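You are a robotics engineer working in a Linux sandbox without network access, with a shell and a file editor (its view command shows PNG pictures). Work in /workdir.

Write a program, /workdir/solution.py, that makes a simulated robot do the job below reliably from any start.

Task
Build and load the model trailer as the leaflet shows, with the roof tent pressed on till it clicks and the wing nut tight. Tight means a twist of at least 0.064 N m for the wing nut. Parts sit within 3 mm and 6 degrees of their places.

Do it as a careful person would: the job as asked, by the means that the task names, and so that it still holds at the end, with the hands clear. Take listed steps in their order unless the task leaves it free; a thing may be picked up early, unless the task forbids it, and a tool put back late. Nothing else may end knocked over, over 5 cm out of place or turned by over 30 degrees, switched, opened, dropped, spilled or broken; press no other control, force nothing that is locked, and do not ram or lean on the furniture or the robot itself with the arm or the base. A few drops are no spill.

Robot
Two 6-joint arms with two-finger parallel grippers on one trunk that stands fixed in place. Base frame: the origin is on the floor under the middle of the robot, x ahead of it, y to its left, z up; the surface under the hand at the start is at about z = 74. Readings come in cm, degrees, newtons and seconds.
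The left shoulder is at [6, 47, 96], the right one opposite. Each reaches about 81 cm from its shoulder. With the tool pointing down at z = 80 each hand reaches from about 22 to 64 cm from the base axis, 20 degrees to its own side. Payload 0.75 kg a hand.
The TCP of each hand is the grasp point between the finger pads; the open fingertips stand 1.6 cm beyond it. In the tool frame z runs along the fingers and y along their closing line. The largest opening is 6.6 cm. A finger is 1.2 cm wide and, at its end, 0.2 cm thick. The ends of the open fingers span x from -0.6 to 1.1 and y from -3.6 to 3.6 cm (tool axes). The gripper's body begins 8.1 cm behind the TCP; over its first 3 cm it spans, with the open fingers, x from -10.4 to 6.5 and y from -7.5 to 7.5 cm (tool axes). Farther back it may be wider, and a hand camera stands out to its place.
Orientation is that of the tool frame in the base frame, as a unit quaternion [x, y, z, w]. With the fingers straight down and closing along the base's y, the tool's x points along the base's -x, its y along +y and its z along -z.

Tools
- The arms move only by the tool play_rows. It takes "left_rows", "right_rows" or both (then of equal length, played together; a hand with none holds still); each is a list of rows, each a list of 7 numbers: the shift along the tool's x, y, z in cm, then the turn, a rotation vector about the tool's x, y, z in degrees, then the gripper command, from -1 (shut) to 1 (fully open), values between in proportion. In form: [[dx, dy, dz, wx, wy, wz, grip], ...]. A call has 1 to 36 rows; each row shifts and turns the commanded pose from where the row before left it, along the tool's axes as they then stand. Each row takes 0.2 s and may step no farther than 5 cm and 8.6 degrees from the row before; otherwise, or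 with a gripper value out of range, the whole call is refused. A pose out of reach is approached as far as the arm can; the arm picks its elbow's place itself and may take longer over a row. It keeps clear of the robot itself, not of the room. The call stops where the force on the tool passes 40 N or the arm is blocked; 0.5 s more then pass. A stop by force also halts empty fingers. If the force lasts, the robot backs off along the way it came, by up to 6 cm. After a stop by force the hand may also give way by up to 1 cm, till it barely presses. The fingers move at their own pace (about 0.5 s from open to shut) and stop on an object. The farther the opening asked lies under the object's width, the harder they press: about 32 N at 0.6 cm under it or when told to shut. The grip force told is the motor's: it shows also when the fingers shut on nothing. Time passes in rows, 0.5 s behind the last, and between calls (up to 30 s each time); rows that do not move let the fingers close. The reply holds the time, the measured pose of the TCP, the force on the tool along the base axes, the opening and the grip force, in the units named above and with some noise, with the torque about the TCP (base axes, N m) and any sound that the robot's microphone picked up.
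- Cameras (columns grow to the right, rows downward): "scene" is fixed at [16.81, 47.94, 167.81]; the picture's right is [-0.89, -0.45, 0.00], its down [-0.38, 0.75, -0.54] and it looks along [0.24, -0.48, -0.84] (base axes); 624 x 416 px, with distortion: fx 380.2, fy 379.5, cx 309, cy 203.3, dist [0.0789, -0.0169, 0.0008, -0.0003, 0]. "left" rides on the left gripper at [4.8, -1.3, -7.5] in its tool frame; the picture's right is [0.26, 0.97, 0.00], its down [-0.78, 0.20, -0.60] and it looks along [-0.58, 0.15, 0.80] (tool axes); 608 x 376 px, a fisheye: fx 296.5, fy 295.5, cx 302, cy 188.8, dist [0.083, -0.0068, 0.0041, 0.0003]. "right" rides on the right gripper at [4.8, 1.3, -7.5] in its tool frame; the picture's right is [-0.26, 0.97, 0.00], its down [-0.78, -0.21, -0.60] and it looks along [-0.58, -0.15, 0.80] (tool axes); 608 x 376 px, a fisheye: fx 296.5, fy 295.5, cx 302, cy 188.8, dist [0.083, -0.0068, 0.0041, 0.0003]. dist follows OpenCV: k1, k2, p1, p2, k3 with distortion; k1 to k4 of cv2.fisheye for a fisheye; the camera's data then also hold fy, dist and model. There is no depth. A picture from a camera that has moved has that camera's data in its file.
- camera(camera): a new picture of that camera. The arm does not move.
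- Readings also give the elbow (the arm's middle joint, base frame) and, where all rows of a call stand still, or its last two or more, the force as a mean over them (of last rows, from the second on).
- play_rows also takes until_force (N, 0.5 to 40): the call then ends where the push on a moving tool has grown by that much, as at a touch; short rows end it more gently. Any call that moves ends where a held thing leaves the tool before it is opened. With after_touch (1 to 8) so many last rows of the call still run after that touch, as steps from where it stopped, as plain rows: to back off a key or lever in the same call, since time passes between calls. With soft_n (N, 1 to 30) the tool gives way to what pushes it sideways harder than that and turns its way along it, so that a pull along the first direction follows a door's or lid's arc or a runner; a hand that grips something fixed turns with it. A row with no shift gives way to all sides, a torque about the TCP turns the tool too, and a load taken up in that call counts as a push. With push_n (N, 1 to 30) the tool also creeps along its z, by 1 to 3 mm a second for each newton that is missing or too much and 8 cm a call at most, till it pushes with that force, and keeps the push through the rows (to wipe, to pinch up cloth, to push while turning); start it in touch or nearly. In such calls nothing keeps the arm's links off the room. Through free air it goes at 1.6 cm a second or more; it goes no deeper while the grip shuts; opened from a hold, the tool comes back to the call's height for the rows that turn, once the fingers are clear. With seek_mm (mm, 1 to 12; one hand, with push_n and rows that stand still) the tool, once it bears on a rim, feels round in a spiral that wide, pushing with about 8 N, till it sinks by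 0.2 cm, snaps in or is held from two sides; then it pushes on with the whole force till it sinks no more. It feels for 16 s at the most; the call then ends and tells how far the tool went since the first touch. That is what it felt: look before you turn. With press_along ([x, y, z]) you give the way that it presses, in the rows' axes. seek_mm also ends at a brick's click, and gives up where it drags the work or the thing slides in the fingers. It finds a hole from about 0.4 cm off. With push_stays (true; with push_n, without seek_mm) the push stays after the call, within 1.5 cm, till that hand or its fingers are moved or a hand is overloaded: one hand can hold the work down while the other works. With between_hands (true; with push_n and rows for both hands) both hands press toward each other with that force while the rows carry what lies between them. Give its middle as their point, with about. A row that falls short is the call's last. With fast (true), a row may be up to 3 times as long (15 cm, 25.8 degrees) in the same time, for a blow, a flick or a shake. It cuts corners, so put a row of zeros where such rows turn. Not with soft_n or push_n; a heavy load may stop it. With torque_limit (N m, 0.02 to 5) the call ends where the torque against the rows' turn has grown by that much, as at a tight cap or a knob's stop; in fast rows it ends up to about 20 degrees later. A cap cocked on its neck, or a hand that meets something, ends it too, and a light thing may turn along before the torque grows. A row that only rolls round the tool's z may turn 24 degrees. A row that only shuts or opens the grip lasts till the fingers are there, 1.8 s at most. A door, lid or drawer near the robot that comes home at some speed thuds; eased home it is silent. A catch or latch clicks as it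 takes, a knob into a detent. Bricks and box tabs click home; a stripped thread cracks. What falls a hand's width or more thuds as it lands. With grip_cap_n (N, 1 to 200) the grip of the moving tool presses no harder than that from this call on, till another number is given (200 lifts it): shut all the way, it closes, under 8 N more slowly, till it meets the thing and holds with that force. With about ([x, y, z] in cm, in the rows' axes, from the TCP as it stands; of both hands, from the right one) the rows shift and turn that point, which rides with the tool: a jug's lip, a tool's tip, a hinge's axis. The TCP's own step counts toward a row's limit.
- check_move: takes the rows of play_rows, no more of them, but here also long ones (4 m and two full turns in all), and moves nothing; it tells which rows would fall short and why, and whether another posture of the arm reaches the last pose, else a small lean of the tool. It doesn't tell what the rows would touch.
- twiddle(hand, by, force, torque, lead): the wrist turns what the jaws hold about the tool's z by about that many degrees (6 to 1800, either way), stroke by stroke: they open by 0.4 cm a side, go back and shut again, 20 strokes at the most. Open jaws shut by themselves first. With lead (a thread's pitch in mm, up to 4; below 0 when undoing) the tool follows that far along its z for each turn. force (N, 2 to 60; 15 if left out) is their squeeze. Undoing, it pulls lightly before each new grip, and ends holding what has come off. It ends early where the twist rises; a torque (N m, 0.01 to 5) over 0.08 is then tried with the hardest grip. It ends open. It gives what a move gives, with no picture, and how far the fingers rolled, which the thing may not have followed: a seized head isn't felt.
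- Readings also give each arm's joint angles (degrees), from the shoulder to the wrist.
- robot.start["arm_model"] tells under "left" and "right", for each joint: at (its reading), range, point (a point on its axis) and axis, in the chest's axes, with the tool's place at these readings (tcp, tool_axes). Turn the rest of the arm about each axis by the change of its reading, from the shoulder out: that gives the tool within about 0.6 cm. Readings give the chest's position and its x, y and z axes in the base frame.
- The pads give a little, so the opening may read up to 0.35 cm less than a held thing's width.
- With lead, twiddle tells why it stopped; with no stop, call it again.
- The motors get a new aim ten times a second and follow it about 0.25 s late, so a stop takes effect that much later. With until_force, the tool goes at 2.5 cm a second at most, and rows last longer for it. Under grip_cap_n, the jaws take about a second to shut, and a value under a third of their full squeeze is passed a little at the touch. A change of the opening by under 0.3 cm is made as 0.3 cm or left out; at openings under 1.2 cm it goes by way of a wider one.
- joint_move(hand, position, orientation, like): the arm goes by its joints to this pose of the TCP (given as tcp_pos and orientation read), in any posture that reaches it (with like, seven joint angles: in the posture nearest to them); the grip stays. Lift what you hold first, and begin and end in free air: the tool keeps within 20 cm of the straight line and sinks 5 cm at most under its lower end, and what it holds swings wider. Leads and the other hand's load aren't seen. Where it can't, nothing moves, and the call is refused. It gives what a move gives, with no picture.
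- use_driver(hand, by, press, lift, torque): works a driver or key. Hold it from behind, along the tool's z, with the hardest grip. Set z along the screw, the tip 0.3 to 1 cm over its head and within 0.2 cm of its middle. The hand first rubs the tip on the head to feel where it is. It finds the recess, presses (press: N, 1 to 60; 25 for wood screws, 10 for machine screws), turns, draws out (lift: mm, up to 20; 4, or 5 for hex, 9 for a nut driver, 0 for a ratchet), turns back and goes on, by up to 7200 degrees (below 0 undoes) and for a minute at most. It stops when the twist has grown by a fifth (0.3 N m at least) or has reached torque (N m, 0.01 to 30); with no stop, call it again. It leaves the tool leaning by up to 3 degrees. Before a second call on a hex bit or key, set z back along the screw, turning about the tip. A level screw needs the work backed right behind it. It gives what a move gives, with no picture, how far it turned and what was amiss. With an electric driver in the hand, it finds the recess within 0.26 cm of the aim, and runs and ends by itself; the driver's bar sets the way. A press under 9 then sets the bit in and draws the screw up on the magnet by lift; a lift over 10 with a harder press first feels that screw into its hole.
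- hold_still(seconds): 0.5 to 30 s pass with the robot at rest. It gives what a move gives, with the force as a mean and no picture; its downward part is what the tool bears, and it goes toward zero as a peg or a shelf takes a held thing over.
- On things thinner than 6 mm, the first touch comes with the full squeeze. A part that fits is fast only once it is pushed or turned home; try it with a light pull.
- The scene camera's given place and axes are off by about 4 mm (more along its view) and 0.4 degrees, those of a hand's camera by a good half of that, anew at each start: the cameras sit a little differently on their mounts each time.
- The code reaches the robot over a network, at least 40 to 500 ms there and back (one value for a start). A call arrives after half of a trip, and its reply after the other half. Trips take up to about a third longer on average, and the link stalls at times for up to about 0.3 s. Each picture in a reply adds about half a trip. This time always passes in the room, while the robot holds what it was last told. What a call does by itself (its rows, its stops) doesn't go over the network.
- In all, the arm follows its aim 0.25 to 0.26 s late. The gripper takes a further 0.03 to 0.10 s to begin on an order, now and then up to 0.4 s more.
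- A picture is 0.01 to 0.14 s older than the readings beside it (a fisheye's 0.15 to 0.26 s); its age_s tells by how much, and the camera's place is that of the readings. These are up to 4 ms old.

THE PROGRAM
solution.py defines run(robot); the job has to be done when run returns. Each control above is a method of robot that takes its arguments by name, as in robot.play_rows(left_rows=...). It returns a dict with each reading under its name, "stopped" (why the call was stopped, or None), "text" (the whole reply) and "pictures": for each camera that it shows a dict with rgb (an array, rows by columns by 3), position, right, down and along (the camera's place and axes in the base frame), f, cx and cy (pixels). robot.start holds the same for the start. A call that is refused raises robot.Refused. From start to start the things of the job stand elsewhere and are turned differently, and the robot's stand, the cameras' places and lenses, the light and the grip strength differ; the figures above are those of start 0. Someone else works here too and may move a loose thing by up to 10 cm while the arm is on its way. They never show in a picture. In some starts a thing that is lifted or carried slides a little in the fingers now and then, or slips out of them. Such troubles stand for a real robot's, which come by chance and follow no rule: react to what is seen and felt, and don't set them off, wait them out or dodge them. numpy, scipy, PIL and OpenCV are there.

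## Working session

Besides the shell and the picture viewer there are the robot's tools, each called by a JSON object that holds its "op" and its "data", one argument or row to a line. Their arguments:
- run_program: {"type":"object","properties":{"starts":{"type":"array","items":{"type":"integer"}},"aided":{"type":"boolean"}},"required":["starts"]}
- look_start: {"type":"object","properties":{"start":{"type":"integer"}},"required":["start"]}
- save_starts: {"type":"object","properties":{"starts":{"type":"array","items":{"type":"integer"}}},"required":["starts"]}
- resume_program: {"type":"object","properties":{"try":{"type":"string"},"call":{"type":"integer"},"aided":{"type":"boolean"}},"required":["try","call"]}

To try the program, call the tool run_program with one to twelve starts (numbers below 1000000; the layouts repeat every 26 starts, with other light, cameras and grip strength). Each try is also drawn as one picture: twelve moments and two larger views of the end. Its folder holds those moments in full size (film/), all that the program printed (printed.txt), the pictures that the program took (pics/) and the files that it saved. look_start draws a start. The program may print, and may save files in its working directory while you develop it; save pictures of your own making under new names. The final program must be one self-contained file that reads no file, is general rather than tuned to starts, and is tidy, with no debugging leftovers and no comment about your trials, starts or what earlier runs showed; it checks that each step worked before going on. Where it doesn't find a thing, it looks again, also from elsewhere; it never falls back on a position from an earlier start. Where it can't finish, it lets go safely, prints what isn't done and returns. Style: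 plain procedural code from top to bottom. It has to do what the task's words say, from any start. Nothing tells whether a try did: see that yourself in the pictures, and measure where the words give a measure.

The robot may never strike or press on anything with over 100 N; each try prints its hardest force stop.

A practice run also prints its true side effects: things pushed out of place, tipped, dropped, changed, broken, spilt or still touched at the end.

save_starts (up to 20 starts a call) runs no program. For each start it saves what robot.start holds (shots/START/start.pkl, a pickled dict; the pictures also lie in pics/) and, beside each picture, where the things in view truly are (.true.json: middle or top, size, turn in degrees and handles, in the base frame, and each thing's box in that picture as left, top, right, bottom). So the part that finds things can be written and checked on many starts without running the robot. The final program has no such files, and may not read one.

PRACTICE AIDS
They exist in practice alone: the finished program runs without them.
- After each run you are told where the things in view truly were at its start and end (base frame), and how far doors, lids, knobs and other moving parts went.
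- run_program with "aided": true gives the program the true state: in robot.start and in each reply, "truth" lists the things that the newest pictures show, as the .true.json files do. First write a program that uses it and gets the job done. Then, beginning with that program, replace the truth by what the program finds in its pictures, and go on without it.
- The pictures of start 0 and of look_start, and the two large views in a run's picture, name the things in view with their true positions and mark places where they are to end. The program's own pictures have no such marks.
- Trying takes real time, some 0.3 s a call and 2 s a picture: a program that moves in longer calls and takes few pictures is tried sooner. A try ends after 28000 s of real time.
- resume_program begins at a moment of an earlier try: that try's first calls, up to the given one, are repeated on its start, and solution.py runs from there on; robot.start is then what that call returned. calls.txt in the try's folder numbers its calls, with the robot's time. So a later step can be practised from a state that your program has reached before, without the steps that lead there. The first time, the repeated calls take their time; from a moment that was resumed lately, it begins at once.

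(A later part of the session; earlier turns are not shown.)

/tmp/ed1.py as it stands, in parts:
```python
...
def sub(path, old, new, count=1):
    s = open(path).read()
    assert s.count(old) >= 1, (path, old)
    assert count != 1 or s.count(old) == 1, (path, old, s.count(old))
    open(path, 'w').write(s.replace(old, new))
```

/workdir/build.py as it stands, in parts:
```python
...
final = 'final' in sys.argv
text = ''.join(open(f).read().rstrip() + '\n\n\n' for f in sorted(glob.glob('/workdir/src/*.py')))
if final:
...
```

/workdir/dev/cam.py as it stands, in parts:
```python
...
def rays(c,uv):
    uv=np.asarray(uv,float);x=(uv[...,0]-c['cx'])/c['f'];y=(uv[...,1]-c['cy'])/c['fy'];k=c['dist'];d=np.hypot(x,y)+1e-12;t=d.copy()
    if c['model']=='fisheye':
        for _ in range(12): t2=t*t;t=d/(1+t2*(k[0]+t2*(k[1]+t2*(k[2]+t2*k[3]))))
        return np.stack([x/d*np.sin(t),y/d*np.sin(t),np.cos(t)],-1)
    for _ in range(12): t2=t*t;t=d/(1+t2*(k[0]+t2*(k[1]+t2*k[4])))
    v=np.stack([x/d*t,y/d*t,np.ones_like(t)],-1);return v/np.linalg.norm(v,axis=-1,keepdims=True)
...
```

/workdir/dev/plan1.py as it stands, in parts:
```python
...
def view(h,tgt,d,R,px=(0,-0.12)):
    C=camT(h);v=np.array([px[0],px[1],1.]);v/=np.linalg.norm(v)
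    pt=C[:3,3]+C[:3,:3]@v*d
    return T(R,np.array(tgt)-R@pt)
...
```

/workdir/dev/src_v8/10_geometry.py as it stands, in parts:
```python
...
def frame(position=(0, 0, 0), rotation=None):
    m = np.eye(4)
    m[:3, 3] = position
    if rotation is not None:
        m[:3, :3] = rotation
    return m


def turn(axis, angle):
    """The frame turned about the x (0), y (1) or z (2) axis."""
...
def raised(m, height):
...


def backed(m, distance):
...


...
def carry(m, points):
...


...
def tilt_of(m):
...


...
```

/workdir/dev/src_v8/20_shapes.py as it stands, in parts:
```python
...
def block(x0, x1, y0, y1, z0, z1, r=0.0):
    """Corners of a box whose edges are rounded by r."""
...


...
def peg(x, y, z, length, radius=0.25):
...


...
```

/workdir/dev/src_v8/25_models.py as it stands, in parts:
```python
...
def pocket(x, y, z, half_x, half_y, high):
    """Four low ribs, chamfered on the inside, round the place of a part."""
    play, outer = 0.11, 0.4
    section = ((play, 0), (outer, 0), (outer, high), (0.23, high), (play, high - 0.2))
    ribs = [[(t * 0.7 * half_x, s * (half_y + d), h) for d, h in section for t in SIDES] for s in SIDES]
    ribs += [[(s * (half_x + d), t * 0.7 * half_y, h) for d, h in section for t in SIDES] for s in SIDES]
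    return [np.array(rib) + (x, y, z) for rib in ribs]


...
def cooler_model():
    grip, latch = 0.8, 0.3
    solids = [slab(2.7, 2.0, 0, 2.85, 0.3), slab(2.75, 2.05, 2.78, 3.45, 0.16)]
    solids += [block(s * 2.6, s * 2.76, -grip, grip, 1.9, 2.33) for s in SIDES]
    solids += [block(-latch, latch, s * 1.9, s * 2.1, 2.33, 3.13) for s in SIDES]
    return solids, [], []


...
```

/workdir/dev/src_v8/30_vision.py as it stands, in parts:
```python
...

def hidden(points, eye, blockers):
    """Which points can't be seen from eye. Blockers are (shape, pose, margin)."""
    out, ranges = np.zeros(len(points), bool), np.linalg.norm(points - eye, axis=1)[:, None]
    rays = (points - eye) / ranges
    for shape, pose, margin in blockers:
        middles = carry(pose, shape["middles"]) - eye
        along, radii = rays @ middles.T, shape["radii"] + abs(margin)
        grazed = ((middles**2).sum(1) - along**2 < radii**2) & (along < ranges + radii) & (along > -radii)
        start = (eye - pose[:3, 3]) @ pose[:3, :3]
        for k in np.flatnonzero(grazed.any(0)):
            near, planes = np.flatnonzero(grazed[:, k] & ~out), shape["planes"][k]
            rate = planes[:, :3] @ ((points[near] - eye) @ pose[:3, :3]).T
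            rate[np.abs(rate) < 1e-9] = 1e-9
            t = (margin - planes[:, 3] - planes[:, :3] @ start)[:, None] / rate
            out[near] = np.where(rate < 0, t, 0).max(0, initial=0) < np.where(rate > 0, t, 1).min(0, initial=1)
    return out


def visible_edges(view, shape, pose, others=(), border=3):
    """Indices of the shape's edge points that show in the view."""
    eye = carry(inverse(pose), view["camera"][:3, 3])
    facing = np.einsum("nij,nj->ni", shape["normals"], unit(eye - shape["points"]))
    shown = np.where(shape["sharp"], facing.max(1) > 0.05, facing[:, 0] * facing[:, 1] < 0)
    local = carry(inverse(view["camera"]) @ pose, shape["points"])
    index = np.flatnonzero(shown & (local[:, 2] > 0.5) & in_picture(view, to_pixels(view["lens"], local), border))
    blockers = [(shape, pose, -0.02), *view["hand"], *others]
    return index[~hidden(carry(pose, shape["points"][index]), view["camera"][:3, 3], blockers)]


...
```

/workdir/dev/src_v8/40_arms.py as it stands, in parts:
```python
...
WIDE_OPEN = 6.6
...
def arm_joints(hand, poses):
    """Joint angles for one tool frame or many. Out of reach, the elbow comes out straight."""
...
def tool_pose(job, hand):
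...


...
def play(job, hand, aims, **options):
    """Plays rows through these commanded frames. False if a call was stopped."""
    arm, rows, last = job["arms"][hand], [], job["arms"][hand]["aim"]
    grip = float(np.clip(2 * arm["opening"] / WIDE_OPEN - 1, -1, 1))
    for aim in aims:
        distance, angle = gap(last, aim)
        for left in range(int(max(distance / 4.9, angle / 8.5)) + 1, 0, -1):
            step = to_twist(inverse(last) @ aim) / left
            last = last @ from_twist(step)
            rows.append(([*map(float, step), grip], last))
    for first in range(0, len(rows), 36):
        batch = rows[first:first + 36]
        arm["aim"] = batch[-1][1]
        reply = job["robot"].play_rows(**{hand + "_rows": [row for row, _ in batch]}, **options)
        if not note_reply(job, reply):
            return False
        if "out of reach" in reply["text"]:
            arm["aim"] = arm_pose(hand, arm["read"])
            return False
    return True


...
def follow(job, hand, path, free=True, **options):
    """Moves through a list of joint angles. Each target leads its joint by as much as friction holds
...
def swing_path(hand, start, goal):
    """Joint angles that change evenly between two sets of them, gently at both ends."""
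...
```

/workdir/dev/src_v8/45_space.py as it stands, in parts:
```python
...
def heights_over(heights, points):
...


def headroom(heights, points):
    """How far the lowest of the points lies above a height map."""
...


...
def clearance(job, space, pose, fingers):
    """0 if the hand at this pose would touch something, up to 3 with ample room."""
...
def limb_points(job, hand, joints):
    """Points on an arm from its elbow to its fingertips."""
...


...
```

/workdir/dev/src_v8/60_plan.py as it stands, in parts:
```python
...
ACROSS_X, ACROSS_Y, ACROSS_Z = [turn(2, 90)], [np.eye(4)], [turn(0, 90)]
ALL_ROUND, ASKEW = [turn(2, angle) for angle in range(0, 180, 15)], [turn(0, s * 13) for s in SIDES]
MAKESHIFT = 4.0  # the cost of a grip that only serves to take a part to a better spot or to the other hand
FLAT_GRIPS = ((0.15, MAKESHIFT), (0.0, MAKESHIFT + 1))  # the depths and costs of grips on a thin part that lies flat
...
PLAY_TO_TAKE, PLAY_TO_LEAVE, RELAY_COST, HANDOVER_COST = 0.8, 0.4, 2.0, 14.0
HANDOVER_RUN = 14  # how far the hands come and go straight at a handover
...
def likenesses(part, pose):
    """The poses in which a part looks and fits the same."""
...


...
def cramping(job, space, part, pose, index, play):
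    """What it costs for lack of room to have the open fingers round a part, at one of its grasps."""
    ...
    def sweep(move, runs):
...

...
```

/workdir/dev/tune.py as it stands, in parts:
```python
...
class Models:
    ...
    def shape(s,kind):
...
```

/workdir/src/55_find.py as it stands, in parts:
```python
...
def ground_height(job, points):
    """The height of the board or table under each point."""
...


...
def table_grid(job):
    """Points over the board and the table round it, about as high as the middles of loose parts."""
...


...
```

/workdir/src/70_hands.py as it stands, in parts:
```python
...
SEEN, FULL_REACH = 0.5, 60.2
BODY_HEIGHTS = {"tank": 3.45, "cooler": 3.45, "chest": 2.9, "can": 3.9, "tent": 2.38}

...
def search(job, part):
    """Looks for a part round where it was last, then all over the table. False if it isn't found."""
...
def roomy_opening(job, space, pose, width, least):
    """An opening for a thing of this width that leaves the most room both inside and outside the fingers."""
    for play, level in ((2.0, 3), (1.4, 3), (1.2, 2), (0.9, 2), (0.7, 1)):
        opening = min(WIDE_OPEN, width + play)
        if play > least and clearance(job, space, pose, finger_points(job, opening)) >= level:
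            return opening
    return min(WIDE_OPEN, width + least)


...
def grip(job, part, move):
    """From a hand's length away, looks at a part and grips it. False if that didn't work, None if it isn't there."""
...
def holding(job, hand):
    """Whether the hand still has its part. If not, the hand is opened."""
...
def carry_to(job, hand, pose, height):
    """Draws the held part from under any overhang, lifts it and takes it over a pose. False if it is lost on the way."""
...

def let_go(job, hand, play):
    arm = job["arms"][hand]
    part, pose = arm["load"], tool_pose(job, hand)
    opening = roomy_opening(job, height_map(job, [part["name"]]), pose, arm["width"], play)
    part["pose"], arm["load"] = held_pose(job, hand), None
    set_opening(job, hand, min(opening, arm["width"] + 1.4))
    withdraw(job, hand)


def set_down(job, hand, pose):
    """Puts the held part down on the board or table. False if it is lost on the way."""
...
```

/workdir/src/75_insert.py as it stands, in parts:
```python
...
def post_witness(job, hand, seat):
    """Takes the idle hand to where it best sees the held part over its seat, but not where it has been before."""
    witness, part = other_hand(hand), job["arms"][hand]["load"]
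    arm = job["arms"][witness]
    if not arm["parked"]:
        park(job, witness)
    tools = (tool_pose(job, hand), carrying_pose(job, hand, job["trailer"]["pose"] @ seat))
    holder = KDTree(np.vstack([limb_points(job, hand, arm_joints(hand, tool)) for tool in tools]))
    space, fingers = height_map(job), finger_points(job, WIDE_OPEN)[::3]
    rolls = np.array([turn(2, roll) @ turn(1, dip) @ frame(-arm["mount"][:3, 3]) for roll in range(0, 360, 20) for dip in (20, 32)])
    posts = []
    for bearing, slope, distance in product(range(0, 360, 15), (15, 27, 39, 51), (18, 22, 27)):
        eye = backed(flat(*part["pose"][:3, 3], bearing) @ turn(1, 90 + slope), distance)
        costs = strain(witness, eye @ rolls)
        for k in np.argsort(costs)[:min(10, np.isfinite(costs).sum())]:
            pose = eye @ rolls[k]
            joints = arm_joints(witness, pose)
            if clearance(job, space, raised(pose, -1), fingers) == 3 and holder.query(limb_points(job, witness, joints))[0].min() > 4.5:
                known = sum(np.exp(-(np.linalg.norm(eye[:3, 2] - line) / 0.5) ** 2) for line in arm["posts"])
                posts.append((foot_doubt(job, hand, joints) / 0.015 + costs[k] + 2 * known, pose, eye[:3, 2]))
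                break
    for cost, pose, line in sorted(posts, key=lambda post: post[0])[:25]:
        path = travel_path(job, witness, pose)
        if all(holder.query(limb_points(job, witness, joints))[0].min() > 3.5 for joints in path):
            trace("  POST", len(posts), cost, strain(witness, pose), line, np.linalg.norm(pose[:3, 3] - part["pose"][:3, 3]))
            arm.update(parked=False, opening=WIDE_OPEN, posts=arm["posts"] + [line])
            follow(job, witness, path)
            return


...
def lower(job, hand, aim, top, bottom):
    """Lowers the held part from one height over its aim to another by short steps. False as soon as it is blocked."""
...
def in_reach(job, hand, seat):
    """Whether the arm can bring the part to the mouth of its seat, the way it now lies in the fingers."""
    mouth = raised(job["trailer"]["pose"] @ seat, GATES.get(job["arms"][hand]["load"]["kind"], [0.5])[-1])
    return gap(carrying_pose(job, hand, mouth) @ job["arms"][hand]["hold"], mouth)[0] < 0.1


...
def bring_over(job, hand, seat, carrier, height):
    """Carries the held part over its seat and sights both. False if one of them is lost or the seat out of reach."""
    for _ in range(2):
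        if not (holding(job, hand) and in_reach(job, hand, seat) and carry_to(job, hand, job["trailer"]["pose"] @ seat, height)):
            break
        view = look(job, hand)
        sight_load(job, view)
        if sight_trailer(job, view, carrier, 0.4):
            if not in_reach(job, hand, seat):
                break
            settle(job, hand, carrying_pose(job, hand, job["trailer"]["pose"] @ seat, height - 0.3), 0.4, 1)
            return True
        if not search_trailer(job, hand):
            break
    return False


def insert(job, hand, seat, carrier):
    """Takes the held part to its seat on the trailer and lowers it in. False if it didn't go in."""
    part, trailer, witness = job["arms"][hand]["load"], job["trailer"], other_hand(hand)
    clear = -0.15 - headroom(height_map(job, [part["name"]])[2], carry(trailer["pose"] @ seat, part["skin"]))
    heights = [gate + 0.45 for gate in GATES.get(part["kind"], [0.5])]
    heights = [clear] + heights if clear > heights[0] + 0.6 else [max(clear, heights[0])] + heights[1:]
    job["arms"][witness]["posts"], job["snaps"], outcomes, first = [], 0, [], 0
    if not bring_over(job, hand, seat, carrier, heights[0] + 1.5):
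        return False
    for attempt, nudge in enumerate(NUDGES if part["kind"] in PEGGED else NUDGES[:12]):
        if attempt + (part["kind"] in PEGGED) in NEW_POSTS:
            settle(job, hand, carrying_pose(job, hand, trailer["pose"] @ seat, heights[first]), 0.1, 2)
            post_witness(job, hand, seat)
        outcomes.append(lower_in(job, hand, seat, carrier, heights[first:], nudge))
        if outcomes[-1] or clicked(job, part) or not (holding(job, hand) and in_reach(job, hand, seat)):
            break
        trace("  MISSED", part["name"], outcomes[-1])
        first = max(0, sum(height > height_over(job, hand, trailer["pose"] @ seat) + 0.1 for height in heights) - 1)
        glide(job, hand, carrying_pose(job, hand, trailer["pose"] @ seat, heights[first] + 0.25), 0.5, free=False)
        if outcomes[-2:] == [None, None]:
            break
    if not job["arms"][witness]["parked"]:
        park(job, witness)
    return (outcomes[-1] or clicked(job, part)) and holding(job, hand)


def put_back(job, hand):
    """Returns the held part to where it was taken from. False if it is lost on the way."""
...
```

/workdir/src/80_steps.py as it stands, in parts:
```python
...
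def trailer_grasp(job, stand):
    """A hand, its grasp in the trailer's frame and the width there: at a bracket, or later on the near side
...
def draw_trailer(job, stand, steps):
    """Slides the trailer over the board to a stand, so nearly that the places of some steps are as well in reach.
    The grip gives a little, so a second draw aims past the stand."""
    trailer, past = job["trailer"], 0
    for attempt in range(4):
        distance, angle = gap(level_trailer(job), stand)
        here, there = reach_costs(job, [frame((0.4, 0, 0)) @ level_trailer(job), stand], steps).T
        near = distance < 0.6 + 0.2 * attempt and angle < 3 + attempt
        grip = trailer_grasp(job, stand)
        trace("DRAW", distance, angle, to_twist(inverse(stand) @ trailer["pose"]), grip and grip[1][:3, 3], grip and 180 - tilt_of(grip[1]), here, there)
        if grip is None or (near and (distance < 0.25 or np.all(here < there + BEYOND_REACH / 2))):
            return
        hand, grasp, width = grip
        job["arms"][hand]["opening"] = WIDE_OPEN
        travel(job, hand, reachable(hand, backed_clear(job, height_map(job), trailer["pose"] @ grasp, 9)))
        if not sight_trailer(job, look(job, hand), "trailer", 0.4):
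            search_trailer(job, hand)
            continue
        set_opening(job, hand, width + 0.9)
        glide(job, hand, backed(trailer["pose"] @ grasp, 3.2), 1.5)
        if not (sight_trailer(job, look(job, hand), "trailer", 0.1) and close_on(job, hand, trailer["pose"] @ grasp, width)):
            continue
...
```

```bash
cd /workdir; cat src/60_plan.py; sed -n 70,80p src/45_space.py
```

```text
# ---------------------------------------------------------------------------------------------
# Planning: which hand takes a part how, and where it sets it down on the way if it has to.
# ---------------------------------------------------------------------------------------------
FINGERTIP = np.array([0.4, 0, 1.66])
HAND_CORNERS = np.array([(-0.1, 0, 1.66), (0.92, 0, 1.66), (6.9, 0, -6.3), (-10.8, 0, -9.1)])
ACROSS_X, ACROSS_Y, ACROSS_Z = [turn(2, 90)], [np.eye(4)], [turn(0, 90)]
ALL_ROUND, ASKEW = [turn(2, angle) for angle in range(0, 180, 15)], [turn(0, s * 13) for s in SIDES]
MAKESHIFT = 4.0  # the cost of a grip that only serves to take a part to a better spot or to the other hand
FLAT_GRIPS = ((0.15, MAKESHIFT), (0.0, MAKESHIFT + 1))  # the depths and costs of grips on a thin part that lies flat
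GRIPS = {  # closing lines, the width there, points to hold, how far the fingertips go past them, and a cost
    "trailer": [(ACROSS_Y, 1.36, [(-8.2, 3.3, -2.05)], 0.7, 0)],
    "tank": [(ACROSS_Y, 4.2, [(0, 0, 1.85)], 0.3, 0), (ACROSS_X, 5.6, [(0, 0, 1.85)], 0.3, 0.4),
             (ACROSS_Y, 4.2, [(s * 1.7, 0, 2.3) for s in SIDES], 0.3, 1.5),
             (ACROSS_X, 5.6, [(0, s * 1.0, 2.3) for s in SIDES], 0.3, 1.9), (ALL_ROUND, 1.36, [(0, 0, 3.7)], 0.15, MAKESHIFT)],
    "cooler": [(ACROSS_Y, 4.1, [(0, 0, 1.9)], 0.3, 0), (ACROSS_X, 5.5, [(0, 0, 1.9)], 0.3, 0.4),
               (ACROSS_Y, 4.1, [(s * 1.7, 0, 2.3) for s in SIDES], 0.3, 1.5),
               (ACROSS_X, 5.5, [(0, s * 1.0, 2.3) for s in SIDES], 0.3, 1.9)],
    "chest": [(ACROSS_Y, 3.45, [(0, 0, 1.65)], 0.25, 0), (ACROSS_X, 5.8, [(0, 0, 1.65)], 0.25, 0.6),
              (ACROSS_Y, 3.5, [(s * 1.8, 0, 1.9) for s in SIDES], 0.25, 1.5)],
    "can": [(ACROSS_Y, 1.58, [(0, 0, 2.6)], 0.2, 0), (ACROSS_X, 3.36, [(0, 0, 2.5), (0, 0, 1.2)], 0.1, 0.1),
            (ACROSS_Z, 4.47, [(0, 0, 2.23)], 0.15, 0.5)],
    "bottle": [(ALL_ROUND, 2.16, [(0, 0, 2.2), (0, 0, 1.2)], 0.3, 0), (ACROSS_Z, 4.38, [(0, 0, 2.19)], 0.3, 0.5)],
    "mudguard": [(ACROSS_Y, 2.6, [(0, 0, 2.05)], 0.5, 0), (ACROSS_Y, 2.6, [(s * 1.8, 0, 2.05) for s in SIDES], 0.5, 1.2),
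                 (ASKEW, 2.6, [(0, 0, 2.05)], 0.7, MAKESHIFT), (ACROSS_Y, 2.6, [(s * 4.4, 0, 0.12) for s in SIDES], 0.5, MAKESHIFT),
                 (ACROSS_Z, 0.23, [(s * 4.5, 0, 0.12) for s in SIDES], 0.2, MAKESHIFT)],
    "side": [(ACROSS_Y, 0.56, [(x, 0, 1.7) for x in (0, -2, 2, -4, 4, -6.7, 6.7)], 0.5, 0),
             *((ACROSS_Z, 2.72, [(x, 0, 1.36) for x in (0, -3.6, 3.6, -7.5, 7.5)], depth, cost) for depth, cost in FLAT_GRIPS)],
    "end": [*((ACROSS_Y, 0.56, [(x, 0, z) for x in (0, -1.6, 1.6, -4, 4)], 0.5, cost) for z, cost in ((1.7, 0), (2.3, 0.3))),
            *((ACROSS_Z, 2.72, [(x, 0, 1.36) for x in (-1.4, 1.4, -4.5, 4.5)], depth, cost) for depth, cost in FLAT_GRIPS)],
    "hoop": [(ACROSS_Y, 0.86, [(x, 0, 6.9) for x in (0, -1.8, 1.8, -5.2, 5.2)], 0.7, 0),
             *((ACROSS_X, 0.86, [(s * 5.6, 0, z) for s in SIDES for z in (2.2, 4.8)], 0.15 + depth, cost) for depth, cost in FLAT_GRIPS),
             *((ACROSS_Z, 0.83, [(x, 0, 6.92) for x in (0, -1.8, 1.8)], 0.15 + depth, cost) for depth, cost in FLAT_GRIPS)],
    "rack": [(ACROSS_X, 0.45, [(x, y, 0.85) for x in (-5.07, 5.07) for y in (0, -2.2, 2.2)], 0.45, 0)],
    "wheel": [(ALL_ROUND, 5.66, [(0, 0, 1.1)], 0.35, 0)],
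    "tent": [(ACROSS_Y, 5.18, [(0, 0, 1.45)], 0.35, 0), (ACROSS_Y, 5.18, [(s * 2.9, 0, 1.45) for s in SIDES], 0.35, 1.5),
             (ACROSS_Z, 2.38, [(s * 3.0, t * 1.4, 1.19) for s in SIDES for t in SIDES], 0.3, MAKESHIFT)],
    "nut": [(ACROSS_X, 3.02, [(0, 0, 1.1)], 0.65, 0), (ACROSS_X, 3.02, [(0, 0, 1.3)], 0.2, 1.5),
            (ACROSS_Y, 1.26, [(0, 0, 0.6)], 0.25, 1.0)]}
LET_GO = {"mudguard": 0.5, "nut": 0.45}  # how high over its seat the hand stops lowering a part
CRAMPED = (7.0, 1.0, 0.3, 0.0)
PLAY_TO_TAKE, PLAY_TO_LEAVE, RELAY_COST, HANDOVER_COST = 0.8, 0.4, 2.0, 14.0
HANDOVER_RUN = 14  # how far the hands come and go straight at a handover
IN_THE_AIR = np.array([frame((x, y, 102), rotation) for x in (31, 38) for y in (-8, 0, 8)
                       for rotation in Rotation.random(3000, random_state=0).as_matrix()])
TABLE_EDGE, STRIP = -21.0, -19.2  # along the board's x: the table's edge, and a line on the table before the board


def strikes_body(points):
    """Whether any of these points in the tool's frame lies within the gripper's body."""
    x, z = points[:, 0], points[:, 2]
    return np.any((-11 < x) & (x < 7) & (z < np.where(x < -2.8, -9, -6.3)))


def grasps_of(kind, points):
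    """The tool's frames in the part's frame, with the widths that they hold and their costs."""
    leans, tip = np.r_[-60:61:5, 70:291:10], FINGERTIP * (0.25 if kind == "nut" else 1, 1, 1)
    entries = [(frame(point) @ line @ turn(2, flip) @ turn(1, 180 + lean) @ frame((0, 0, depth) - tip),
                width, cost + 0.1 * np.hypot(*point[:2]))
               for lines, width, holds, depth, cost in GRIPS[kind]
               for line in lines for flip in (0, 180) for point in holds for lean in leans]
    entries = [entry for entry in entries if not strikes_body(carry(inverse(entry[0]), points[::3]))]
    return dict(zip(("poses", "widths", "costs"), map(np.array, zip(*entries))))


def hold_costs(poses, part, lift=3.0):
    """For each pose of a part, each hand and each grasp: how hard it is to hold the part so and lift it."""
    grasps = part["grasps"]
    costs = np.full((len(poses), len(HANDS), len(grasps["costs"])), np.inf)
    for pose, row in zip(poses, costs):
        upward = pose[2] @ grasps["poses"]
        lean = np.degrees(np.arccos(np.clip(-upward[:, 2], -1, 1)))
        usable = (lean < 56) & (np.abs(upward[:, 1]) < 0.45)
        usable &= (upward[:, :3] @ HAND_CORNERS.T).min(1) + upward[:, 3] > carry(pose, part["skin"])[:, 2].min() + 0.1
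        tools = pose @ grasps["poses"][usable]
        for k, hand in enumerate(HANDS):
            row[k, usable] = strain(hand, np.stack([tools, raised(tools, lift)])).mean(0)
        row += (lean / 45) ** 2 + grasps["costs"] / 2
    return costs


def seat_costs(poses, part):
    """The same for poses on the trailer, where the nut has to be held by its wings from straight above."""
    grasps = part["grasps"]
    if part["kind"] != "nut":
        return np.where(grasps["costs"] < MAKESHIFT, hold_costs(poses, part), np.inf)
    axial = (grasps["poses"][:, 2, 2] < -0.999) & (grasps["widths"] == grasps["widths"].max())
    return np.where(axial, hold_costs(poses, part, 0.0), np.inf)


def likenesses(part, pose):
    """The poses in which a part looks and fits the same."""
    step = 15 if part["kind"] in (*ROUND, "nut") else 360 if part["kind"] == "rack" else 180
    return [pose @ turn(2, angle) for angle in range(0, 360, step)]


def relay_poses(job, part, space):
    """Free poses for a part, upright or lying as it does now: some where both hands reach, some near it."""
    board, up = job["board"]["pose"], part["pose"][2, :3]
    lanes = np.r_[np.arange(-12.5, 13, 1.5), [] if part["kind"] in ROUND else STRIP]
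    spots = carry(board, [(x, y, 0) for x in lanes for y in np.arange(-38.5, 39, 1.5)])
    spots[:, 2] = ground_height(job, spots)
    shared = np.max([np.linalg.norm((spots - SHOULDERS[hand])[:, :2], axis=1) for hand in HANDS], axis=0)
    near = np.linalg.norm(spots - part["pose"][:3, 3], axis=1) + 99 * (spots[:, 2] < board[2, 3])
    rests = [] if part["kind"] in ("side", "end", "hoop") else [np.eye(4)]
    if up[2] < 0.7:
        axis = np.eye(3)[np.abs(up).argmax()] * np.sign(up[np.abs(up).argmax()])
        rests.append(frame(rotation=Rotation.align_vectors([(0, 0, 1)], [axis])[0].as_matrix()))
    poses = []
    for rest in rests:
        rest = rest @ frame(-part["skin"].mean(0))
        rest = raised(rest, -carry(rest, part["skin"])[:, 2].min())
        turned = [turn(2, yaw_of(board) + yaw) @ rest for yaw in range(0, 360, 15)]
        outlines = [carry(pose, np.vstack([part["skin"][::3], *part["shape"]["solids"]])) * (1, 1, 0) for pose in turned]
        for order, count in ((shared, 4), (near, 2)):
            taken = []
            for spot in spots[np.argsort(order)]:
                level = 2 if spot[2] == board[2, 3] else 1
                if any(np.linalg.norm(spot - other) < 4 for other in taken) or headroom(space[level], spot[None]) < -0.7:
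                    continue
                free = [frame(spot) @ pose for pose, outline in zip(turned, outlines)
                        if headroom(space[level], spot + outline) > -0.7 and ground_height(job, spot + outline).min() == spot[2]]
                poses, taken = poses + free, taken + [spot] * bool(free)
                if len(taken) == count:
                    break
    return poses


def cramping(job, space, part, pose, index, play):
    """What it costs for lack of room to have the open fingers round a part, at one of its grasps."""
    top = carry(pose, part["skin"])[:, 2].max()
    width, pose = part["grasps"]["widths"][index], pose @ part["grasps"]["poses"][index]
    fingers = finger_points(job, min(WIDE_OPEN, width + play))
    if not all(clearance(job, space, raised(backed(pose, distance), 0.3), fingers[::4]) for distance in (3, 6)):
        return np.inf
    between = carry(pose, finger_points(job, 0, width / 2)[::3])
    if np.any((between[:, 2] > top + 1.5) & (heights_over(space[0], between) < 0)):
        return np.inf
    level = clearance(job, space, pose, fingers)
    if level == 0 and clearance(job, space, raised(pose, 0.25), finger_points(job, width + play / 2)) == 0:
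        return np.inf
    return CRAMPED[level]


def move_of(part, hand, index, goal, then):
    """A hand takes the part to a goal; then is "seat", "rest" or the move of the other hand that takes it over."""
    return {"hand": hand, "grasp": part["grasps"]["poses"][index], "width": part["grasps"]["widths"][index],
            "goal": goal, "then": then}


def air_costs(move):
    """How hard it is for a hand to come to its grasp from its own side, with the part at each pose in the air."""
    tools, side = IN_THE_AIR @ move["grasp"], 1 if move["hand"] == "left" else -1
    usable, costs = (side * tools[:, 1, 2] < -0.45) & (tools[:, 2, 2] < 0.1), np.full(len(tools), np.inf, np.float32)
    costs[usable] = strain(move["hand"], np.stack([tools[usable], backed(tools[usable], HANDOVER_RUN)])).mean(0)
    return costs


def handover(job, move, takers):
    """Completes a move by the best of the takers: moves of the other hand with their costs. Gives its cost too."""
    def sweep(move, runs):
        points = np.vstack([finger_points(job, move["width"] + 1)[::3], job["gripper"]["body"][::2]])
        return np.vstack([carry(backed(move["grasp"], run), points) for run in runs])

    giving, giver = air_costs(move), KDTree(sweep(move, (0, 3, 6)))
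    options = [((giving + costs).min(), (giving + costs).argmin(), taker) for costs, taker in takers]
    for cost, at, taker in sorted((option for option in options if option[0] < np.inf), key=lambda option: option[0]):
        if all(giver.query(sweep(taker, [run]), distance_upper_bound=1.7)[0].min() == np.inf for run in (0, 3, 6)):
            return cost, {**move, "goal": IN_THE_AIR[at], "then": taker}
    return np.inf, None


def takers_of(job, space, part, goals):
    """For each hand, its best moves after a handover: to the seat, or else back to the other hand."""
    grasps, costs, takers = part["grasps"], 1.5 * seat_costs(goals, part), {hand: [] for hand in HANDS}
    for k, hand in enumerate(HANDS):
        for index in np.argsort(costs[:, k].min(0))[:150]:
            move = move_of(part, hand, index, goals[costs[:, k, index].argmin()], "seat")
            cost = costs[:, k, index].min() + cramping(job, space, part, move["goal"], index, PLAY_TO_LEAVE)
            takers[hand] += [(cost + air_costs(move), move)] if cost < np.inf else []
    usual = np.flatnonzero((grasps["costs"] < MAKESHIFT) & (grasps["poses"][:, 2, 2] < -0.7))
    for hand in [hand for hand in HANDS if not takers[hand]]:
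        for index in usual[::1 + len(usual) // 100]:
            cost, move = handover(job, move_of(part, hand, index, None, None), takers[other_hand(hand)])
            takers[hand] += [(cost + RELAY_COST + air_costs(move), move)] if move else []
    return takers


def plan_move(job, part, goals):
    """The first move of the cheapest way of a part to one of some poses, or None if there is no way.
    Node 0 is where the part is; then come the goals, a handover in the air, and the spots to rest it on."""
    grasps, space = part["grasps"], height_map(job, [part["name"]])
    poses = [part["pose"], *goals, np.eye(4), *relay_poses(job, part, space)]
    costs, air, first = hold_costs(poses, part), 1 + len(goals), 2 + len(goals)
    for hand, grasp in part["failed"]:
        unlike = np.linalg.norm((grasps["poses"] - grasp) * (1, 1, 1, 0.3), axis=(1, 2))
        costs[0, HANDS.index(hand)] += np.exp(-(unlike / 0.6) ** 2)
    costs[1:air], costs[air] = 1.5 * seat_costs(goals, part), HANDOVER_COST
    checked, takers, handovers = np.zeros(costs.shape[::2], bool), {}, {}
    while True:
        values = [np.r_[np.inf, np.zeros(air), np.full(len(poses) - first, np.inf)]]
        for _ in range(2):
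            onward = (costs + values[-1][:, None, None]).min(0)
            values.append(np.r_[values[0][:first], (costs[first:] + onward).min((1, 2)) + RELAY_COST])
        node, legs, unchecked = 0, [], set()
        for value in values[::-1]:
            onward = costs + value[:, None, None]
            totals = costs[node] + onward.min(0)
            ranked = [(node, onward[:, hand, grasp].argmin(), hand, grasp, totals[hand, grasp])
                      for hand, grasp in zip(*np.unravel_index(np.argsort(totals, axis=None)[:40], totals.shape))
                      if totals[hand, grasp] < np.inf]
            if not ranked:
                return None
            legs.append(ranked[0])
            if not checked[ranked[0][:2], ranked[0][3]].all():
                unchecked |= {(end, grasp) for *ends, _, grasp, _ in ranked for end in ends if not checked[end, grasp]}
            node = ranked[0][1]
            if node < first:
                break
        if not unchecked:
            _, node, hand, grasp, cost = legs[0]
            trace("  plan", cost, [int(leg[1] >= air) + int(leg[1] > air) for leg in legs], len(handovers))
            if node == air:
                return handovers[hand, grasp]
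            return move_of(part, HANDS[hand], grasp, poses[node], "seat" if node < air else "rest")
        for node, grasp in {(node, grasp) for node, grasp in unchecked if node != air}:
            play = PLAY_TO_LEAVE if 0 < node < air else PLAY_TO_TAKE
            costs[node, :, grasp] += cramping(job, space, part, poses[node], grasp, play)
            checked[node, grasp] = True
        for _, grasp in unchecked if all(node == air for node, _ in unchecked) else ():
            takers = takers or takers_of(job, space, part, goals)
            for k, hand in enumerate(HANDS):
                cost, handovers[k, grasp] = handover(job, move_of(part, hand, grasp, None, None), takers[other_hand(hand)])
                costs[air, k, grasp] += cost
            checked[air, grasp] = True


def free_shifts(job, part):
    """The level shifts, shortest first, that take a part near the ground to a free spot without pushing anything."""
    points = carry(raised(part["pose"], 0.5), part["skin"])
    beside = height_map(job, [part["name"]], (0, points[:, 2].max()))[0]
    touching = (heights_over(beside, points) < 0).sum()
    for distance, bearing in product(range(1, 13), range(0, 360, 20)):
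        way = np.arange(distance, 0, -0.5)[:, None] * turn(2, bearing)[:3, 0]
        if headroom(beside, points + way[0]) > 0 and all((heights_over(beside, points + shift) < 0).sum() <= touching for shift in way):
            yield way[0]


def way_out(job, part):
    """The shortest shift that takes a part on the ground from under an overhang, or None."""
    points, ground = carry(part["pose"], part["skin"]), job["board"]["pose"][2, 3]
    above = height_map(job, [part["name"]], (ground + 2.5, np.inf))[1]
    outline = points * (1, 1, 0) + (0, 0, ground + 1.8)
    if points[:, 2].min() > ground + 2 or headroom(above, outline) > 0:
        return None
    return next((shift for shift in free_shifts(job, part) if headroom(above, outline + shift) > 0), None)


def grip_cost(job, space, part, pose):
    """The cost of the best way to grip a part at a pose."""
    costs, best = hold_costs([pose], part)[0].min(0), np.inf
    for index in np.argsort(costs)[:60]:
        if costs[index] < best:
            best = min(best, costs[index] + cramping(job, space, part, pose, index, PLAY_TO_TAKE))
    return best


def better_spots(job, part):
    """The shifts over the board or table after which a part is easier to grip, best first."""
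    space, points = height_map(job, [part["name"]]), carry(part["pose"], part["skin"])
    now, ground, options = grip_cost(job, space, part, part["pose"]), ground_height(job, points).min(), []
    for shift in free_shifts(job, part):
        distance, there = np.linalg.norm(shift), points + 1.2 * shift
        on_table = carry(inverse(job["board"]["pose"]), there)[:, 0].min() > TABLE_EDGE
        if round(distance) % 2 == 0 and on_table and ground_height(job, there).min() >= ground:
            options.append((grip_cost(job, space, part, frame(shift) @ part["pose"]) + 0.15 * distance, shift))
    return [shift for cost, shift in sorted(options, key=lambda option: option[0]) if cost < now - 1]
    return level


def limb_points(job, hand, joints):
    """Points on an arm from its elbow to its fingertips."""
    tool = arm_pose(hand, joints)
    forearm = np.linspace(backed(tool, HAND_LENGTH)[:3, 3], elbow_pose(hand, joints)[:3, 3], 8)
    gripper = np.vstack([job["gripper"]["body"][::3], finger_points(job, WIDE_OPEN)[::9]])
    return np.vstack([carry(tool, gripper), *(forearm[:, None] + 5 * unit(slab(1, 1, -1, 1)))])
```

```bash
cd /workdir; grep -n "def table_grid" -A8 src/55_find.py; grep -n "table_grid(" src/*.py; grep -n "to_rays" src/*.py dev/*.py | cut -c1-80 | head; python3 build.py final; awk 'length>125 {print FILENAME":"FNR": "$0}' src/*.py | grep -v "trace(" | cut -c1-200
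```

```text
141:def table_grid(job):
142-    """Points over the board and the table round it, about as high as the middles of loose parts."""
143-    x, y = np.meshgrid(np.arange(-22.5, 34, GRID), np.arange(-54, 54, GRID), indexing="ij")
144-    return np.stack([x, y, np.full(x.shape, 0.4)], -1)
145-
146-
147-def grid_edges(view, grid, pixels):
148-    """How strong an edge shows at each cell's pixel. On the board's rim only edges that cross it count."""
149-    gx, gy = view["gx"] / view["floor"], view["gy"] / view["floor"]
src/55_find.py:141:def table_grid(job):
src/55_find.py:164:        grid, back = table_grid(job), inverse(view["camera"])
src/55_find.py:181:    grid, back = table_grid(job), inverse(job["board"]["pose"])
src/55_find.py:201:    scores, grid, spots = spot_scores(job, thing, views), carry(job["board"]["pose"], table_grid(job)), []
src/10_geometry.py:114:def to_rays(lens, pixels):
dev/t1.py:12:        d=cams[i][:3,:3]@to_rays(P[i],u);M=np.eye(3)-np.outer(d,d);
dev/t2.py:6:    r=C[:3,:3]@to_rays(p,u);return C[:3,3]+r*(v-C[ax,3])/r[ax]
dev/tune_e.py:26:sh=make_shape(*nut_model(),spacing=.15);v=views[135];d=v['camer
2657 lines
src/25_models.py:33:             solids += [block(s * 6, s * 9.4, y - bracket_y, y + bracket_y, -2.3, bracket), peg(s * 8.0, y, bracket, 1.06, 0.22)]
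src/55_find.py:328: SEARCH_ORDER = ("tank", "chest", "can", "bottle", "mudguard", "wheel", "cooler", "tent", "side", "end", "hoop", "rack", "nut")
src/60_plan.py:14:              (ACROSS_X, 5.6, [(0, s * 1.0, 2.3) for s in SIDES], 0.3, 1.9), (ALL_ROUND, 1.36, [(0, 0, 3.7)], 0.15, MAKESHIFT)],
src/60_plan.py:24:                  (ASKEW, 2.6, [(0, 0, 2.05)], 0.7, MAKESHIFT), (ACROSS_Y, 2.6, [(s * 4.4, 0, 0.12) for s in SIDES], 0.5, MAKESHIFT),
src/60_plan.py:27:              *((ACROSS_Z, 2.72, [(x, 0, 1.36) for x in (0, -3.6, 3.6, -7.5, 7.5)], depth, cost) for depth, cost in FLAT_GRIPS)],
src/60_plan.py:31:              *((ACROSS_X, 0.86, [(s * 5.6, 0, z) for s in SIDES for z in (2.2, 4.8)], 0.15 + depth, cost) for depth, cost in FLAT_GRIPS),
src/60_plan.py:121:                         if headroom(space[level], spot + outline) > -0.7 and ground_height(job, spot + outline).min() == spot[2]]
src/60_plan.py:244:         if headroom(beside, points + way[0]) > 0 and all((heights_over(beside, points + shift) < 0).sum() <= touching for shift in way):
src/70_hands.py:143:     for point in last + list(carry(board, [(-10, 32, 0), (12, 32, 0), (-8, 8, 0), (-8, -14, 0), (-6, -38, 0), (12, -20, 0)])):
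src/70_hands.py:318:     start, goal = (arm_joints(taker, pose) for pose in (tool_pose(job, taker), backed(part["pose"] @ onward["grasp"], HANDOVER_RUN)))
src/75_insert.py:56:     rolls = np.array([turn(2, roll) @ turn(1, dip) @ frame(-arm["mount"][:3, 3]) for roll in range(0, 360, 20) for dip in (20, 32)])
src/75_insert.py:64:             if clearance(job, space, raised(pose, -1), fingers) == 3 and holder.query(limb_points(job, witness, joints))[0].min() > 4.5:
src/75_insert.py:197:         if not (holding(job, hand) and in_reach(job, hand, seat) and carry_to(job, hand, job["trailer"]["pose"] @ seat, height)):
src/75_insert.py:247:         if lower(job, hand, (source if holder is None else holder) @ frame((*nudge, 0)), 1.4, -0.15) or not holding(job, hand):
src/80_steps.py:185:         seat = min(likenesses(part, place), key=lambda seat: abs(arm_joints(hand, trailer["pose"] @ seat @ move["grasp"])[5] + 135))
src/80_steps.py:230:         elif not (holding(job, hand) and (set_down(job, hand, move["goal"]) if move["then"] == "rest" else put_back(job, hand))):
```

```bash
cd /workdir; cat > /tmp/e4.py <<'EOF'
exec(open('/tmp/ed1.py').read())
import re
def f(n): return '/workdir/src/'+n+'.py'
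s=open(f('10_geometry')).read();i=s.index('def to_rays');open('/workdir/dev/rays.txt','w').write(s[i:]);open(f('10_geometry'),'w').write(s[:i].rstrip()+'\n')
s=open(f('55_find')).read().replace('table_grid(job)','table_grid()');open(f('55_find'),'w').write(s)
sub(f('55_find'),'''SEARCH_ORDER = ("tank", "chest", "can", "bottle", "mudguard", "wheel", "cooler", "tent", "side", "end", "hoop", "rack", "nut")''',
'''SEARCH_ORDER = ("tank", "chest", "can", "bottle", "mudguard", "wheel", "cooler", "tent", "side", "end", "hoop",
                "rack", "nut")''')
M=f('25_models')
sub(M,'''            solids += [block(s * 6, s * 9.4, y - bracket_y, y + bracket_y, -2.3, bracket), peg(s * 8.0, y, bracket, 1.06, 0.22)]''',
'''            solids.append(block(s * 6, s * 9.4, y - bracket_y, y + bracket_y, -2.3, bracket))
            solids.append(peg(s * 8.0, y, bracket, 1.06, 0.22))''')
sub(M,'''    play, outer = 0.11, 0.4
    section = ((play, 0), (outer, 0), (outer, high), (0.23, high), (play, high - 0.2))''','''    inner, outer = 0.11, 0.4
    section = ((inner, 0), (outer, 0), (outer, high), (0.23, high), (inner, high - 0.2))''')
sub(M,'grip, latch = 0.8, 0.3','handle, latch = 0.8, 0.3');sub(M,'-grip, grip, 1.9','-handle, handle, 1.9')
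V=f('30_vision')
sub(V,'''def hidden(points, eye, blockers):
    """Which points can't be seen from eye. Blockers are (shape, pose, margin)."""''','''def hidden(points, eye, others):
    """Which points can't be seen from eye. The others that may hide them are (shape, pose, margin)."""''')
sub(V,'for shape, pose, margin in blockers:','for shape, pose, margin in others:')
sub(V,'''    blockers = [(shape, pose, -0.02), *view["hand"], *others]
    return index[~hidden(carry(pose, shape["points"][index]), view["camera"][:3, 3], blockers)]''','''    others = [(shape, pose, -0.02), *view["hand"], *others]
    return index[~hidden(carry(pose, shape["points"][index]), view["camera"][:3, 3], others)]''')
A=f('40_arms')
sub(A,'    grip = float(np.clip','    command = float(np.clip');sub(A,'[*map(float, step), grip]','[*map(float, step), command]')
P=f('60_plan')
sub(P,'''0.3, 1.9), (ALL_ROUND, 1.36''','''0.3, 1.9),
             (ALL_ROUND, 1.36''')
sub(P,'''0.7, MAKESHIFT), (ACROSS_Y, 2.6''','''0.7, MAKESHIFT),
                 (ACROSS_Y, 2.6''')
sub(P,'''             *((ACROSS_Z, 2.72, [(x, 0, 1.36) for x in (0, -3.6, 3.6, -7.5, 7.5)], depth, cost) for depth, cost in FLAT_GRIPS)],''',
'''             *((ACROSS_Z, 2.72, [(x, 0, 1.36) for x in (0, -3.6, 3.6, -7.5, 7.5)], *way) for way in FLAT_GRIPS)],''')
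sub(P,'''(-1.4, 1.4, -4.5, 4.5)], depth, cost) for depth, cost in FLAT_GRIPS)],''','''(-1.4, 1.4, -4.5, 4.5)], *way) for way in FLAT_GRIPS)],''')
sub(P,'''(2.2, 4.8)], 0.15 + depth, cost) for depth, cost in FLAT_GRIPS),''','''(2.2, 4.8)], 0.15 + depth, cost)
               for depth, cost in FLAT_GRIPS),''')
sub(P,'''                        if headroom(space[level], spot + outline) > -0.7 and ground_height(job, spot + outline).min() == spot[2]]''',
'''                        if headroom(space[level], spot + outline) > -0.7
                        and ground_height(job, spot + outline).min() == spot[2]]''')
sub(P,'''        if headroom(beside, points + way[0]) > 0 and all((heights_over(beside, points + shift) < 0).sum() <= touching for shift in way):''',
'''        touches = ((heights_over(beside, points + shift) < 0).sum() for shift in way)
        if headroom(beside, points + way[0]) > 0 and all(count <= touching for count in touches):''')
sub(P,'def cramping(job, space, part, pose, index, play):','def cramping(job, space, part, pose, index, spare):')
sub(P,'min(WIDE_OPEN, width + play))','min(WIDE_OPEN, width + spare))');sub(P,'width + play / 2','width + spare / 2')
sub(P,'            play = PLAY_TO_LEAVE if','            spare = PLAY_TO_LEAVE if');sub(P,'poses[node], grasp, play)','poses[node], grasp, spare)')
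sub(P,'''    def sweep(move, runs):''','''    def sweep(move, distances):''')
sub(P,'''backed(move["grasp"], run), points) for run in runs])''','''backed(move["grasp"], distance), points) for distance in distances])''')
sub(P,'''sweep(taker, [run]), distance_upper_bound=1.7)[0].min() == np.inf for run in (0, 3, 6)):''','''sweep(taker, [back]), distance_upper_bound=1.7)[0].min() == np.inf for back in (0, 3, 6)):''')
H=f('70_hands')
sub(H,'''    for point in last + list(carry(board, [(-10, 32, 0), (12, 32, 0), (-8, 8, 0), (-8, -14, 0), (-6, -38, 0), (12, -20, 0)])):''',
'''    for point in last + list(carry(board, LOOKOUTS)):''')
sub(H,'''BODY_HEIGHTS = {''','''LOOKOUTS = [(-10, 32, 0), (12, 32, 0), (-8, 8, 0), (-8, -14, 0), (-6, -38, 0), (12, -20, 0)]  # in the board's frame
BODY_HEIGHTS = {''')
sub(H,'''    start, goal = (arm_joints(taker, pose) for pose in (tool_pose(job, taker), backed(part["pose"] @ onward["grasp"], HANDOVER_RUN)))
    follow(job, taker, swing_path(taker, start, goal))''','''    ends = np.array([tool_pose(job, taker), backed(part["pose"] @ onward["grasp"], HANDOVER_RUN)])
    follow(job, taker, swing_path(taker, *arm_joints(taker, ends)))''')
sub(H,'''    for play, level in ((2.0, 3), (1.4, 3), (1.2, 2), (0.9, 2), (0.7, 1)):
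        opening = min(WIDE_OPEN, width + play)
        if play > least and''','''    for spare, level in ((2.0, 3), (1.4, 3), (1.2, 2), (0.9, 2), (0.7, 1)):
        opening = min(WIDE_OPEN, width + spare)
        if spare > least and''')
sub(H,'def let_go(job, hand, play):','def let_go(job, hand, spare):');sub(H,'pose, arm["width"], play)','pose, arm["width"], spare)')
I=f('75_insert')
sub(I,'''    rolls = np.array([turn(2, roll) @ turn(1, dip) @ frame(-arm["mount"][:3, 3]) for roll in range(0, 360, 20) for dip in (20, 32)])''',
'''    rolls = np.array([turn(2, spin) @ turn(1, dip) @ frame(-arm["mount"][:3, 3])
                      for spin in range(0, 360, 20) for dip in (20, 32)])''')
sub(I,'''            if clearance(job, space, raised(pose, -1), fingers) == 3 and holder.query(limb_points(job, witness, joints))[0].min() > 4.5:''',
'''            if clearance(job, space, raised(pose, -1), fingers) == 3 and apart(joints) > 4.5:''')
sub(I,'''all(holder.query(limb_points(job, witness, joints))[0].min() > 3.5 for joints in path)''','''all(apart(joints) > 3.5 for joints in path)''')
sub(I,'''but not where it has been before."""
''','''but not where it has been before."""
    def apart(joints):
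        return holder.query(limb_points(job, witness, joints))[0].min()

''')
sub(I,'for cost, pose, line in sorted(posts','for _, pose, line in sorted(posts');sub(I,'len(posts), cost, strain','len(posts), _, strain')
sub(I,'''        if not (holding(job, hand) and in_reach(job, hand, seat) and carry_to(job, hand, job["trailer"]["pose"] @ seat, height)):
''','''        if not (in_reach(job, hand, seat) and carry_to(job, hand, job["trailer"]["pose"] @ seat, height)):
''')
sub(I,'''    """Whether the arm can bring the part to the mouth of its seat, the way it now lies in the fingers."""
''','''    """Whether the hand still has its part and can bring it to the mouth of its seat, as it now lies in the fingers."""
    if not holding(job, hand):
        return False
''')
sub(I,'not (holding(job, hand) and in_reach(job, hand, seat)):','not in_reach(job, hand, seat):')
sub(I,'''        if lower(job, hand, (source if holder is None else holder) @ frame((*nudge, 0)), 1.4, -0.15) or not holding(job, hand):''',
'''        aim = (source if holder is None else holder) @ frame((*nudge, 0))
        if lower(job, hand, aim, 1.4, -0.15) or not holding(job, hand):''')
S=f('80_steps')
sub(S,'''        seat = min(likenesses(part, place), key=lambda seat: abs(arm_joints(hand, trailer["pose"] @ seat @ move["grasp"])[5] + 135))''',
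'''        seats = np.array(likenesses(part, place))
        seat = seats[np.abs(arm_joints(hand, trailer["pose"] @ seats @ move["grasp"])[:, 5] + 135).argmin()]''')
sub(S,'''        elif not (holding(job, hand) and (set_down(job, hand, move["goal"]) if move["then"] == "rest" else put_back(job, hand))):
            search(job, part)
''','''        elif not holding(job, hand):
            search(job, part)
        elif not (set_down(job, hand, move["goal"]) if move["then"] == "rest" else put_back(job, hand)):
            search(job, part)
''')
sub(S,'''        grip = trailer_grasp(job, stand)''','''        handle = trailer_grasp(job, stand)''')
sub(S,'grip and grip[1][:3, 3], grip and 180 - tilt_of(grip[1])','handle and handle[1][:3, 3], handle and 180 - tilt_of(handle[1])')
sub(S,'if grip is None or','if handle is None or');sub(S,'hand, grasp, width = grip\n','hand, grasp, width = handle\n')
EOF
python3 /tmp/e4.py; python3 build.py final; python3 dev/lint.py; python3 build.py; sed -n '/^def in_reach/,/^def put_back/p' src/75_insert.py
```

```text
2661 lines
unused top ['run']
dups []
unused in reach_costs {'row'}
long Counter({120: 25, 125: 3})
[]
2846 lines
def in_reach(job, hand, seat):
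    """Whether the hand still has its part and can bring it to the mouth of its seat, as it now lies in the fingers."""
    if not holding(job, hand):
        return False
    mouth = raised(job["trailer"]["pose"] @ seat, GATES.get(job["arms"][hand]["load"]["kind"], [0.5])[-1])
    return gap(carrying_pose(job, hand, mouth) @ job["arms"][hand]["hold"], mouth)[0] < 0.1


def lower_in(job, hand, seat, carrier, heights, nudge):
    """Lowers the held part into its seat, with a look at each of the heights and at the end.
    True if it has gone in, False if it hasn't, None if it is out of sight or its seat out of reach."""
    part, trailer = job["arms"][hand]["load"], job["trailer"]
    settle(job, hand, carrying_pose(job, hand, trailer["pose"] @ seat, heights[0]), 0.1, 2)
    for top, bottom in zip(heights, heights[1:] + [LET_GO.get(part["kind"], 0) - 0.15]):
        if not (sight_both(job, hand, carrier) and in_reach(job, hand, seat)):
            return None
        trace("  over", top, to_twist(inverse(trailer["pose"] @ seat) @ part["pose"]))
        if top < heights[0] and height_over(job, hand, trailer["pose"] @ seat) > top + 0.45:
            return False
        if part["kind"] == "wheel" and top == heights[-1]:
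            work_down(job, hand, trailer["pose"] @ seat)
            return True
        if not lower(job, hand, trailer["pose"] @ seat @ frame((*nudge, 0)), top - 0.15, bottom) and top > heights[-1]:
            return False
    if not sight_both(job, hand, carrier):
        return None
    aside, high = misses(part, part["pose"], trailer["pose"] @ seat)
    trace("  in?", aside, high, to_twist(inverse(trailer["pose"] @ seat) @ part["pose"]))
    entered = aside < SLACK.get(part["kind"], 0.35) and high < ENTERED.get(part["kind"], 0.33)
    return press_home(job, hand) if part["kind"] == "tent" and (entered or job["snaps"]) else entered


def bring_over(job, hand, seat, carrier, height):
    """Carries the held part over its seat and sights both. False if one of them is lost or the seat out of reach."""
    for _ in range(2):
        if not (in_reach(job, hand, seat) and carry_to(job, hand, job["trailer"]["pose"] @ seat, height)):
            break
        view = look(job, hand)
        sight_load(job, view)
        if sight_trailer(job, view, carrier, 0.4):
            if not in_reach(job, hand, seat):
                break
            settle(job, hand, carrying_pose(job, hand, job["trailer"]["pose"] @ seat, height - 0.3), 0.4, 1)
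            return True
        if not search_trailer(job, hand):
            break
    return False


def insert(job, hand, seat, carrier):
    """Takes the held part to its seat on the trailer and lowers it in. False if it didn't go in."""
    part, trailer, witness = job["arms"][hand]["load"], job["trailer"], other_hand(hand)
    clear = -0.15 - headroom(height_map(job, [part["name"]])[2], carry(trailer["pose"] @ seat, part["skin"]))
    heights = [gate + 0.45 for gate in GATES.get(part["kind"], [0.5])]
    heights = [clear] + heights if clear > heights[0] + 0.6 else [max(clear, heights[0])] + heights[1:]
    job["arms"][witness]["posts"], job["snaps"], outcomes, first = [], 0, [], 0
    if not bring_over(job, hand, seat, carrier, heights[0] + 1.5):
        return False
    for attempt, nudge in enumerate(NUDGES if part["kind"] in PEGGED else NUDGES[:12]):
        if attempt + (part["kind"] in PEGGED) in NEW_POSTS:
            settle(job, hand, carrying_pose(job, hand, trailer["pose"] @ seat, heights[first]), 0.1, 2)
            post_witness(job, hand, seat)
        outcomes.append(lower_in(job, hand, seat, carrier, heights[first:], nudge))
        if outcomes[-1] or clicked(job, part) or not in_reach(job, hand, seat):
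            break
        trace("  MISSED", part["name"], outcomes[-1])
        first = max(0, sum(height > height_over(job, hand, trailer["pose"] @ seat) + 0.1 for height in heights) - 1)
        glide(job, hand, carrying_pose(job, hand, trailer["pose"] @ seat, heights[first] + 0.25), 0.5, free=False)
        if outcomes[-2:] == [None, None]:
            break
    if not job["arms"][witness]["parked"]:
        park(job, witness)
    return (outcomes[-1] or clicked(job, part)) and holding(job, hand)


def put_back(job, hand):
```

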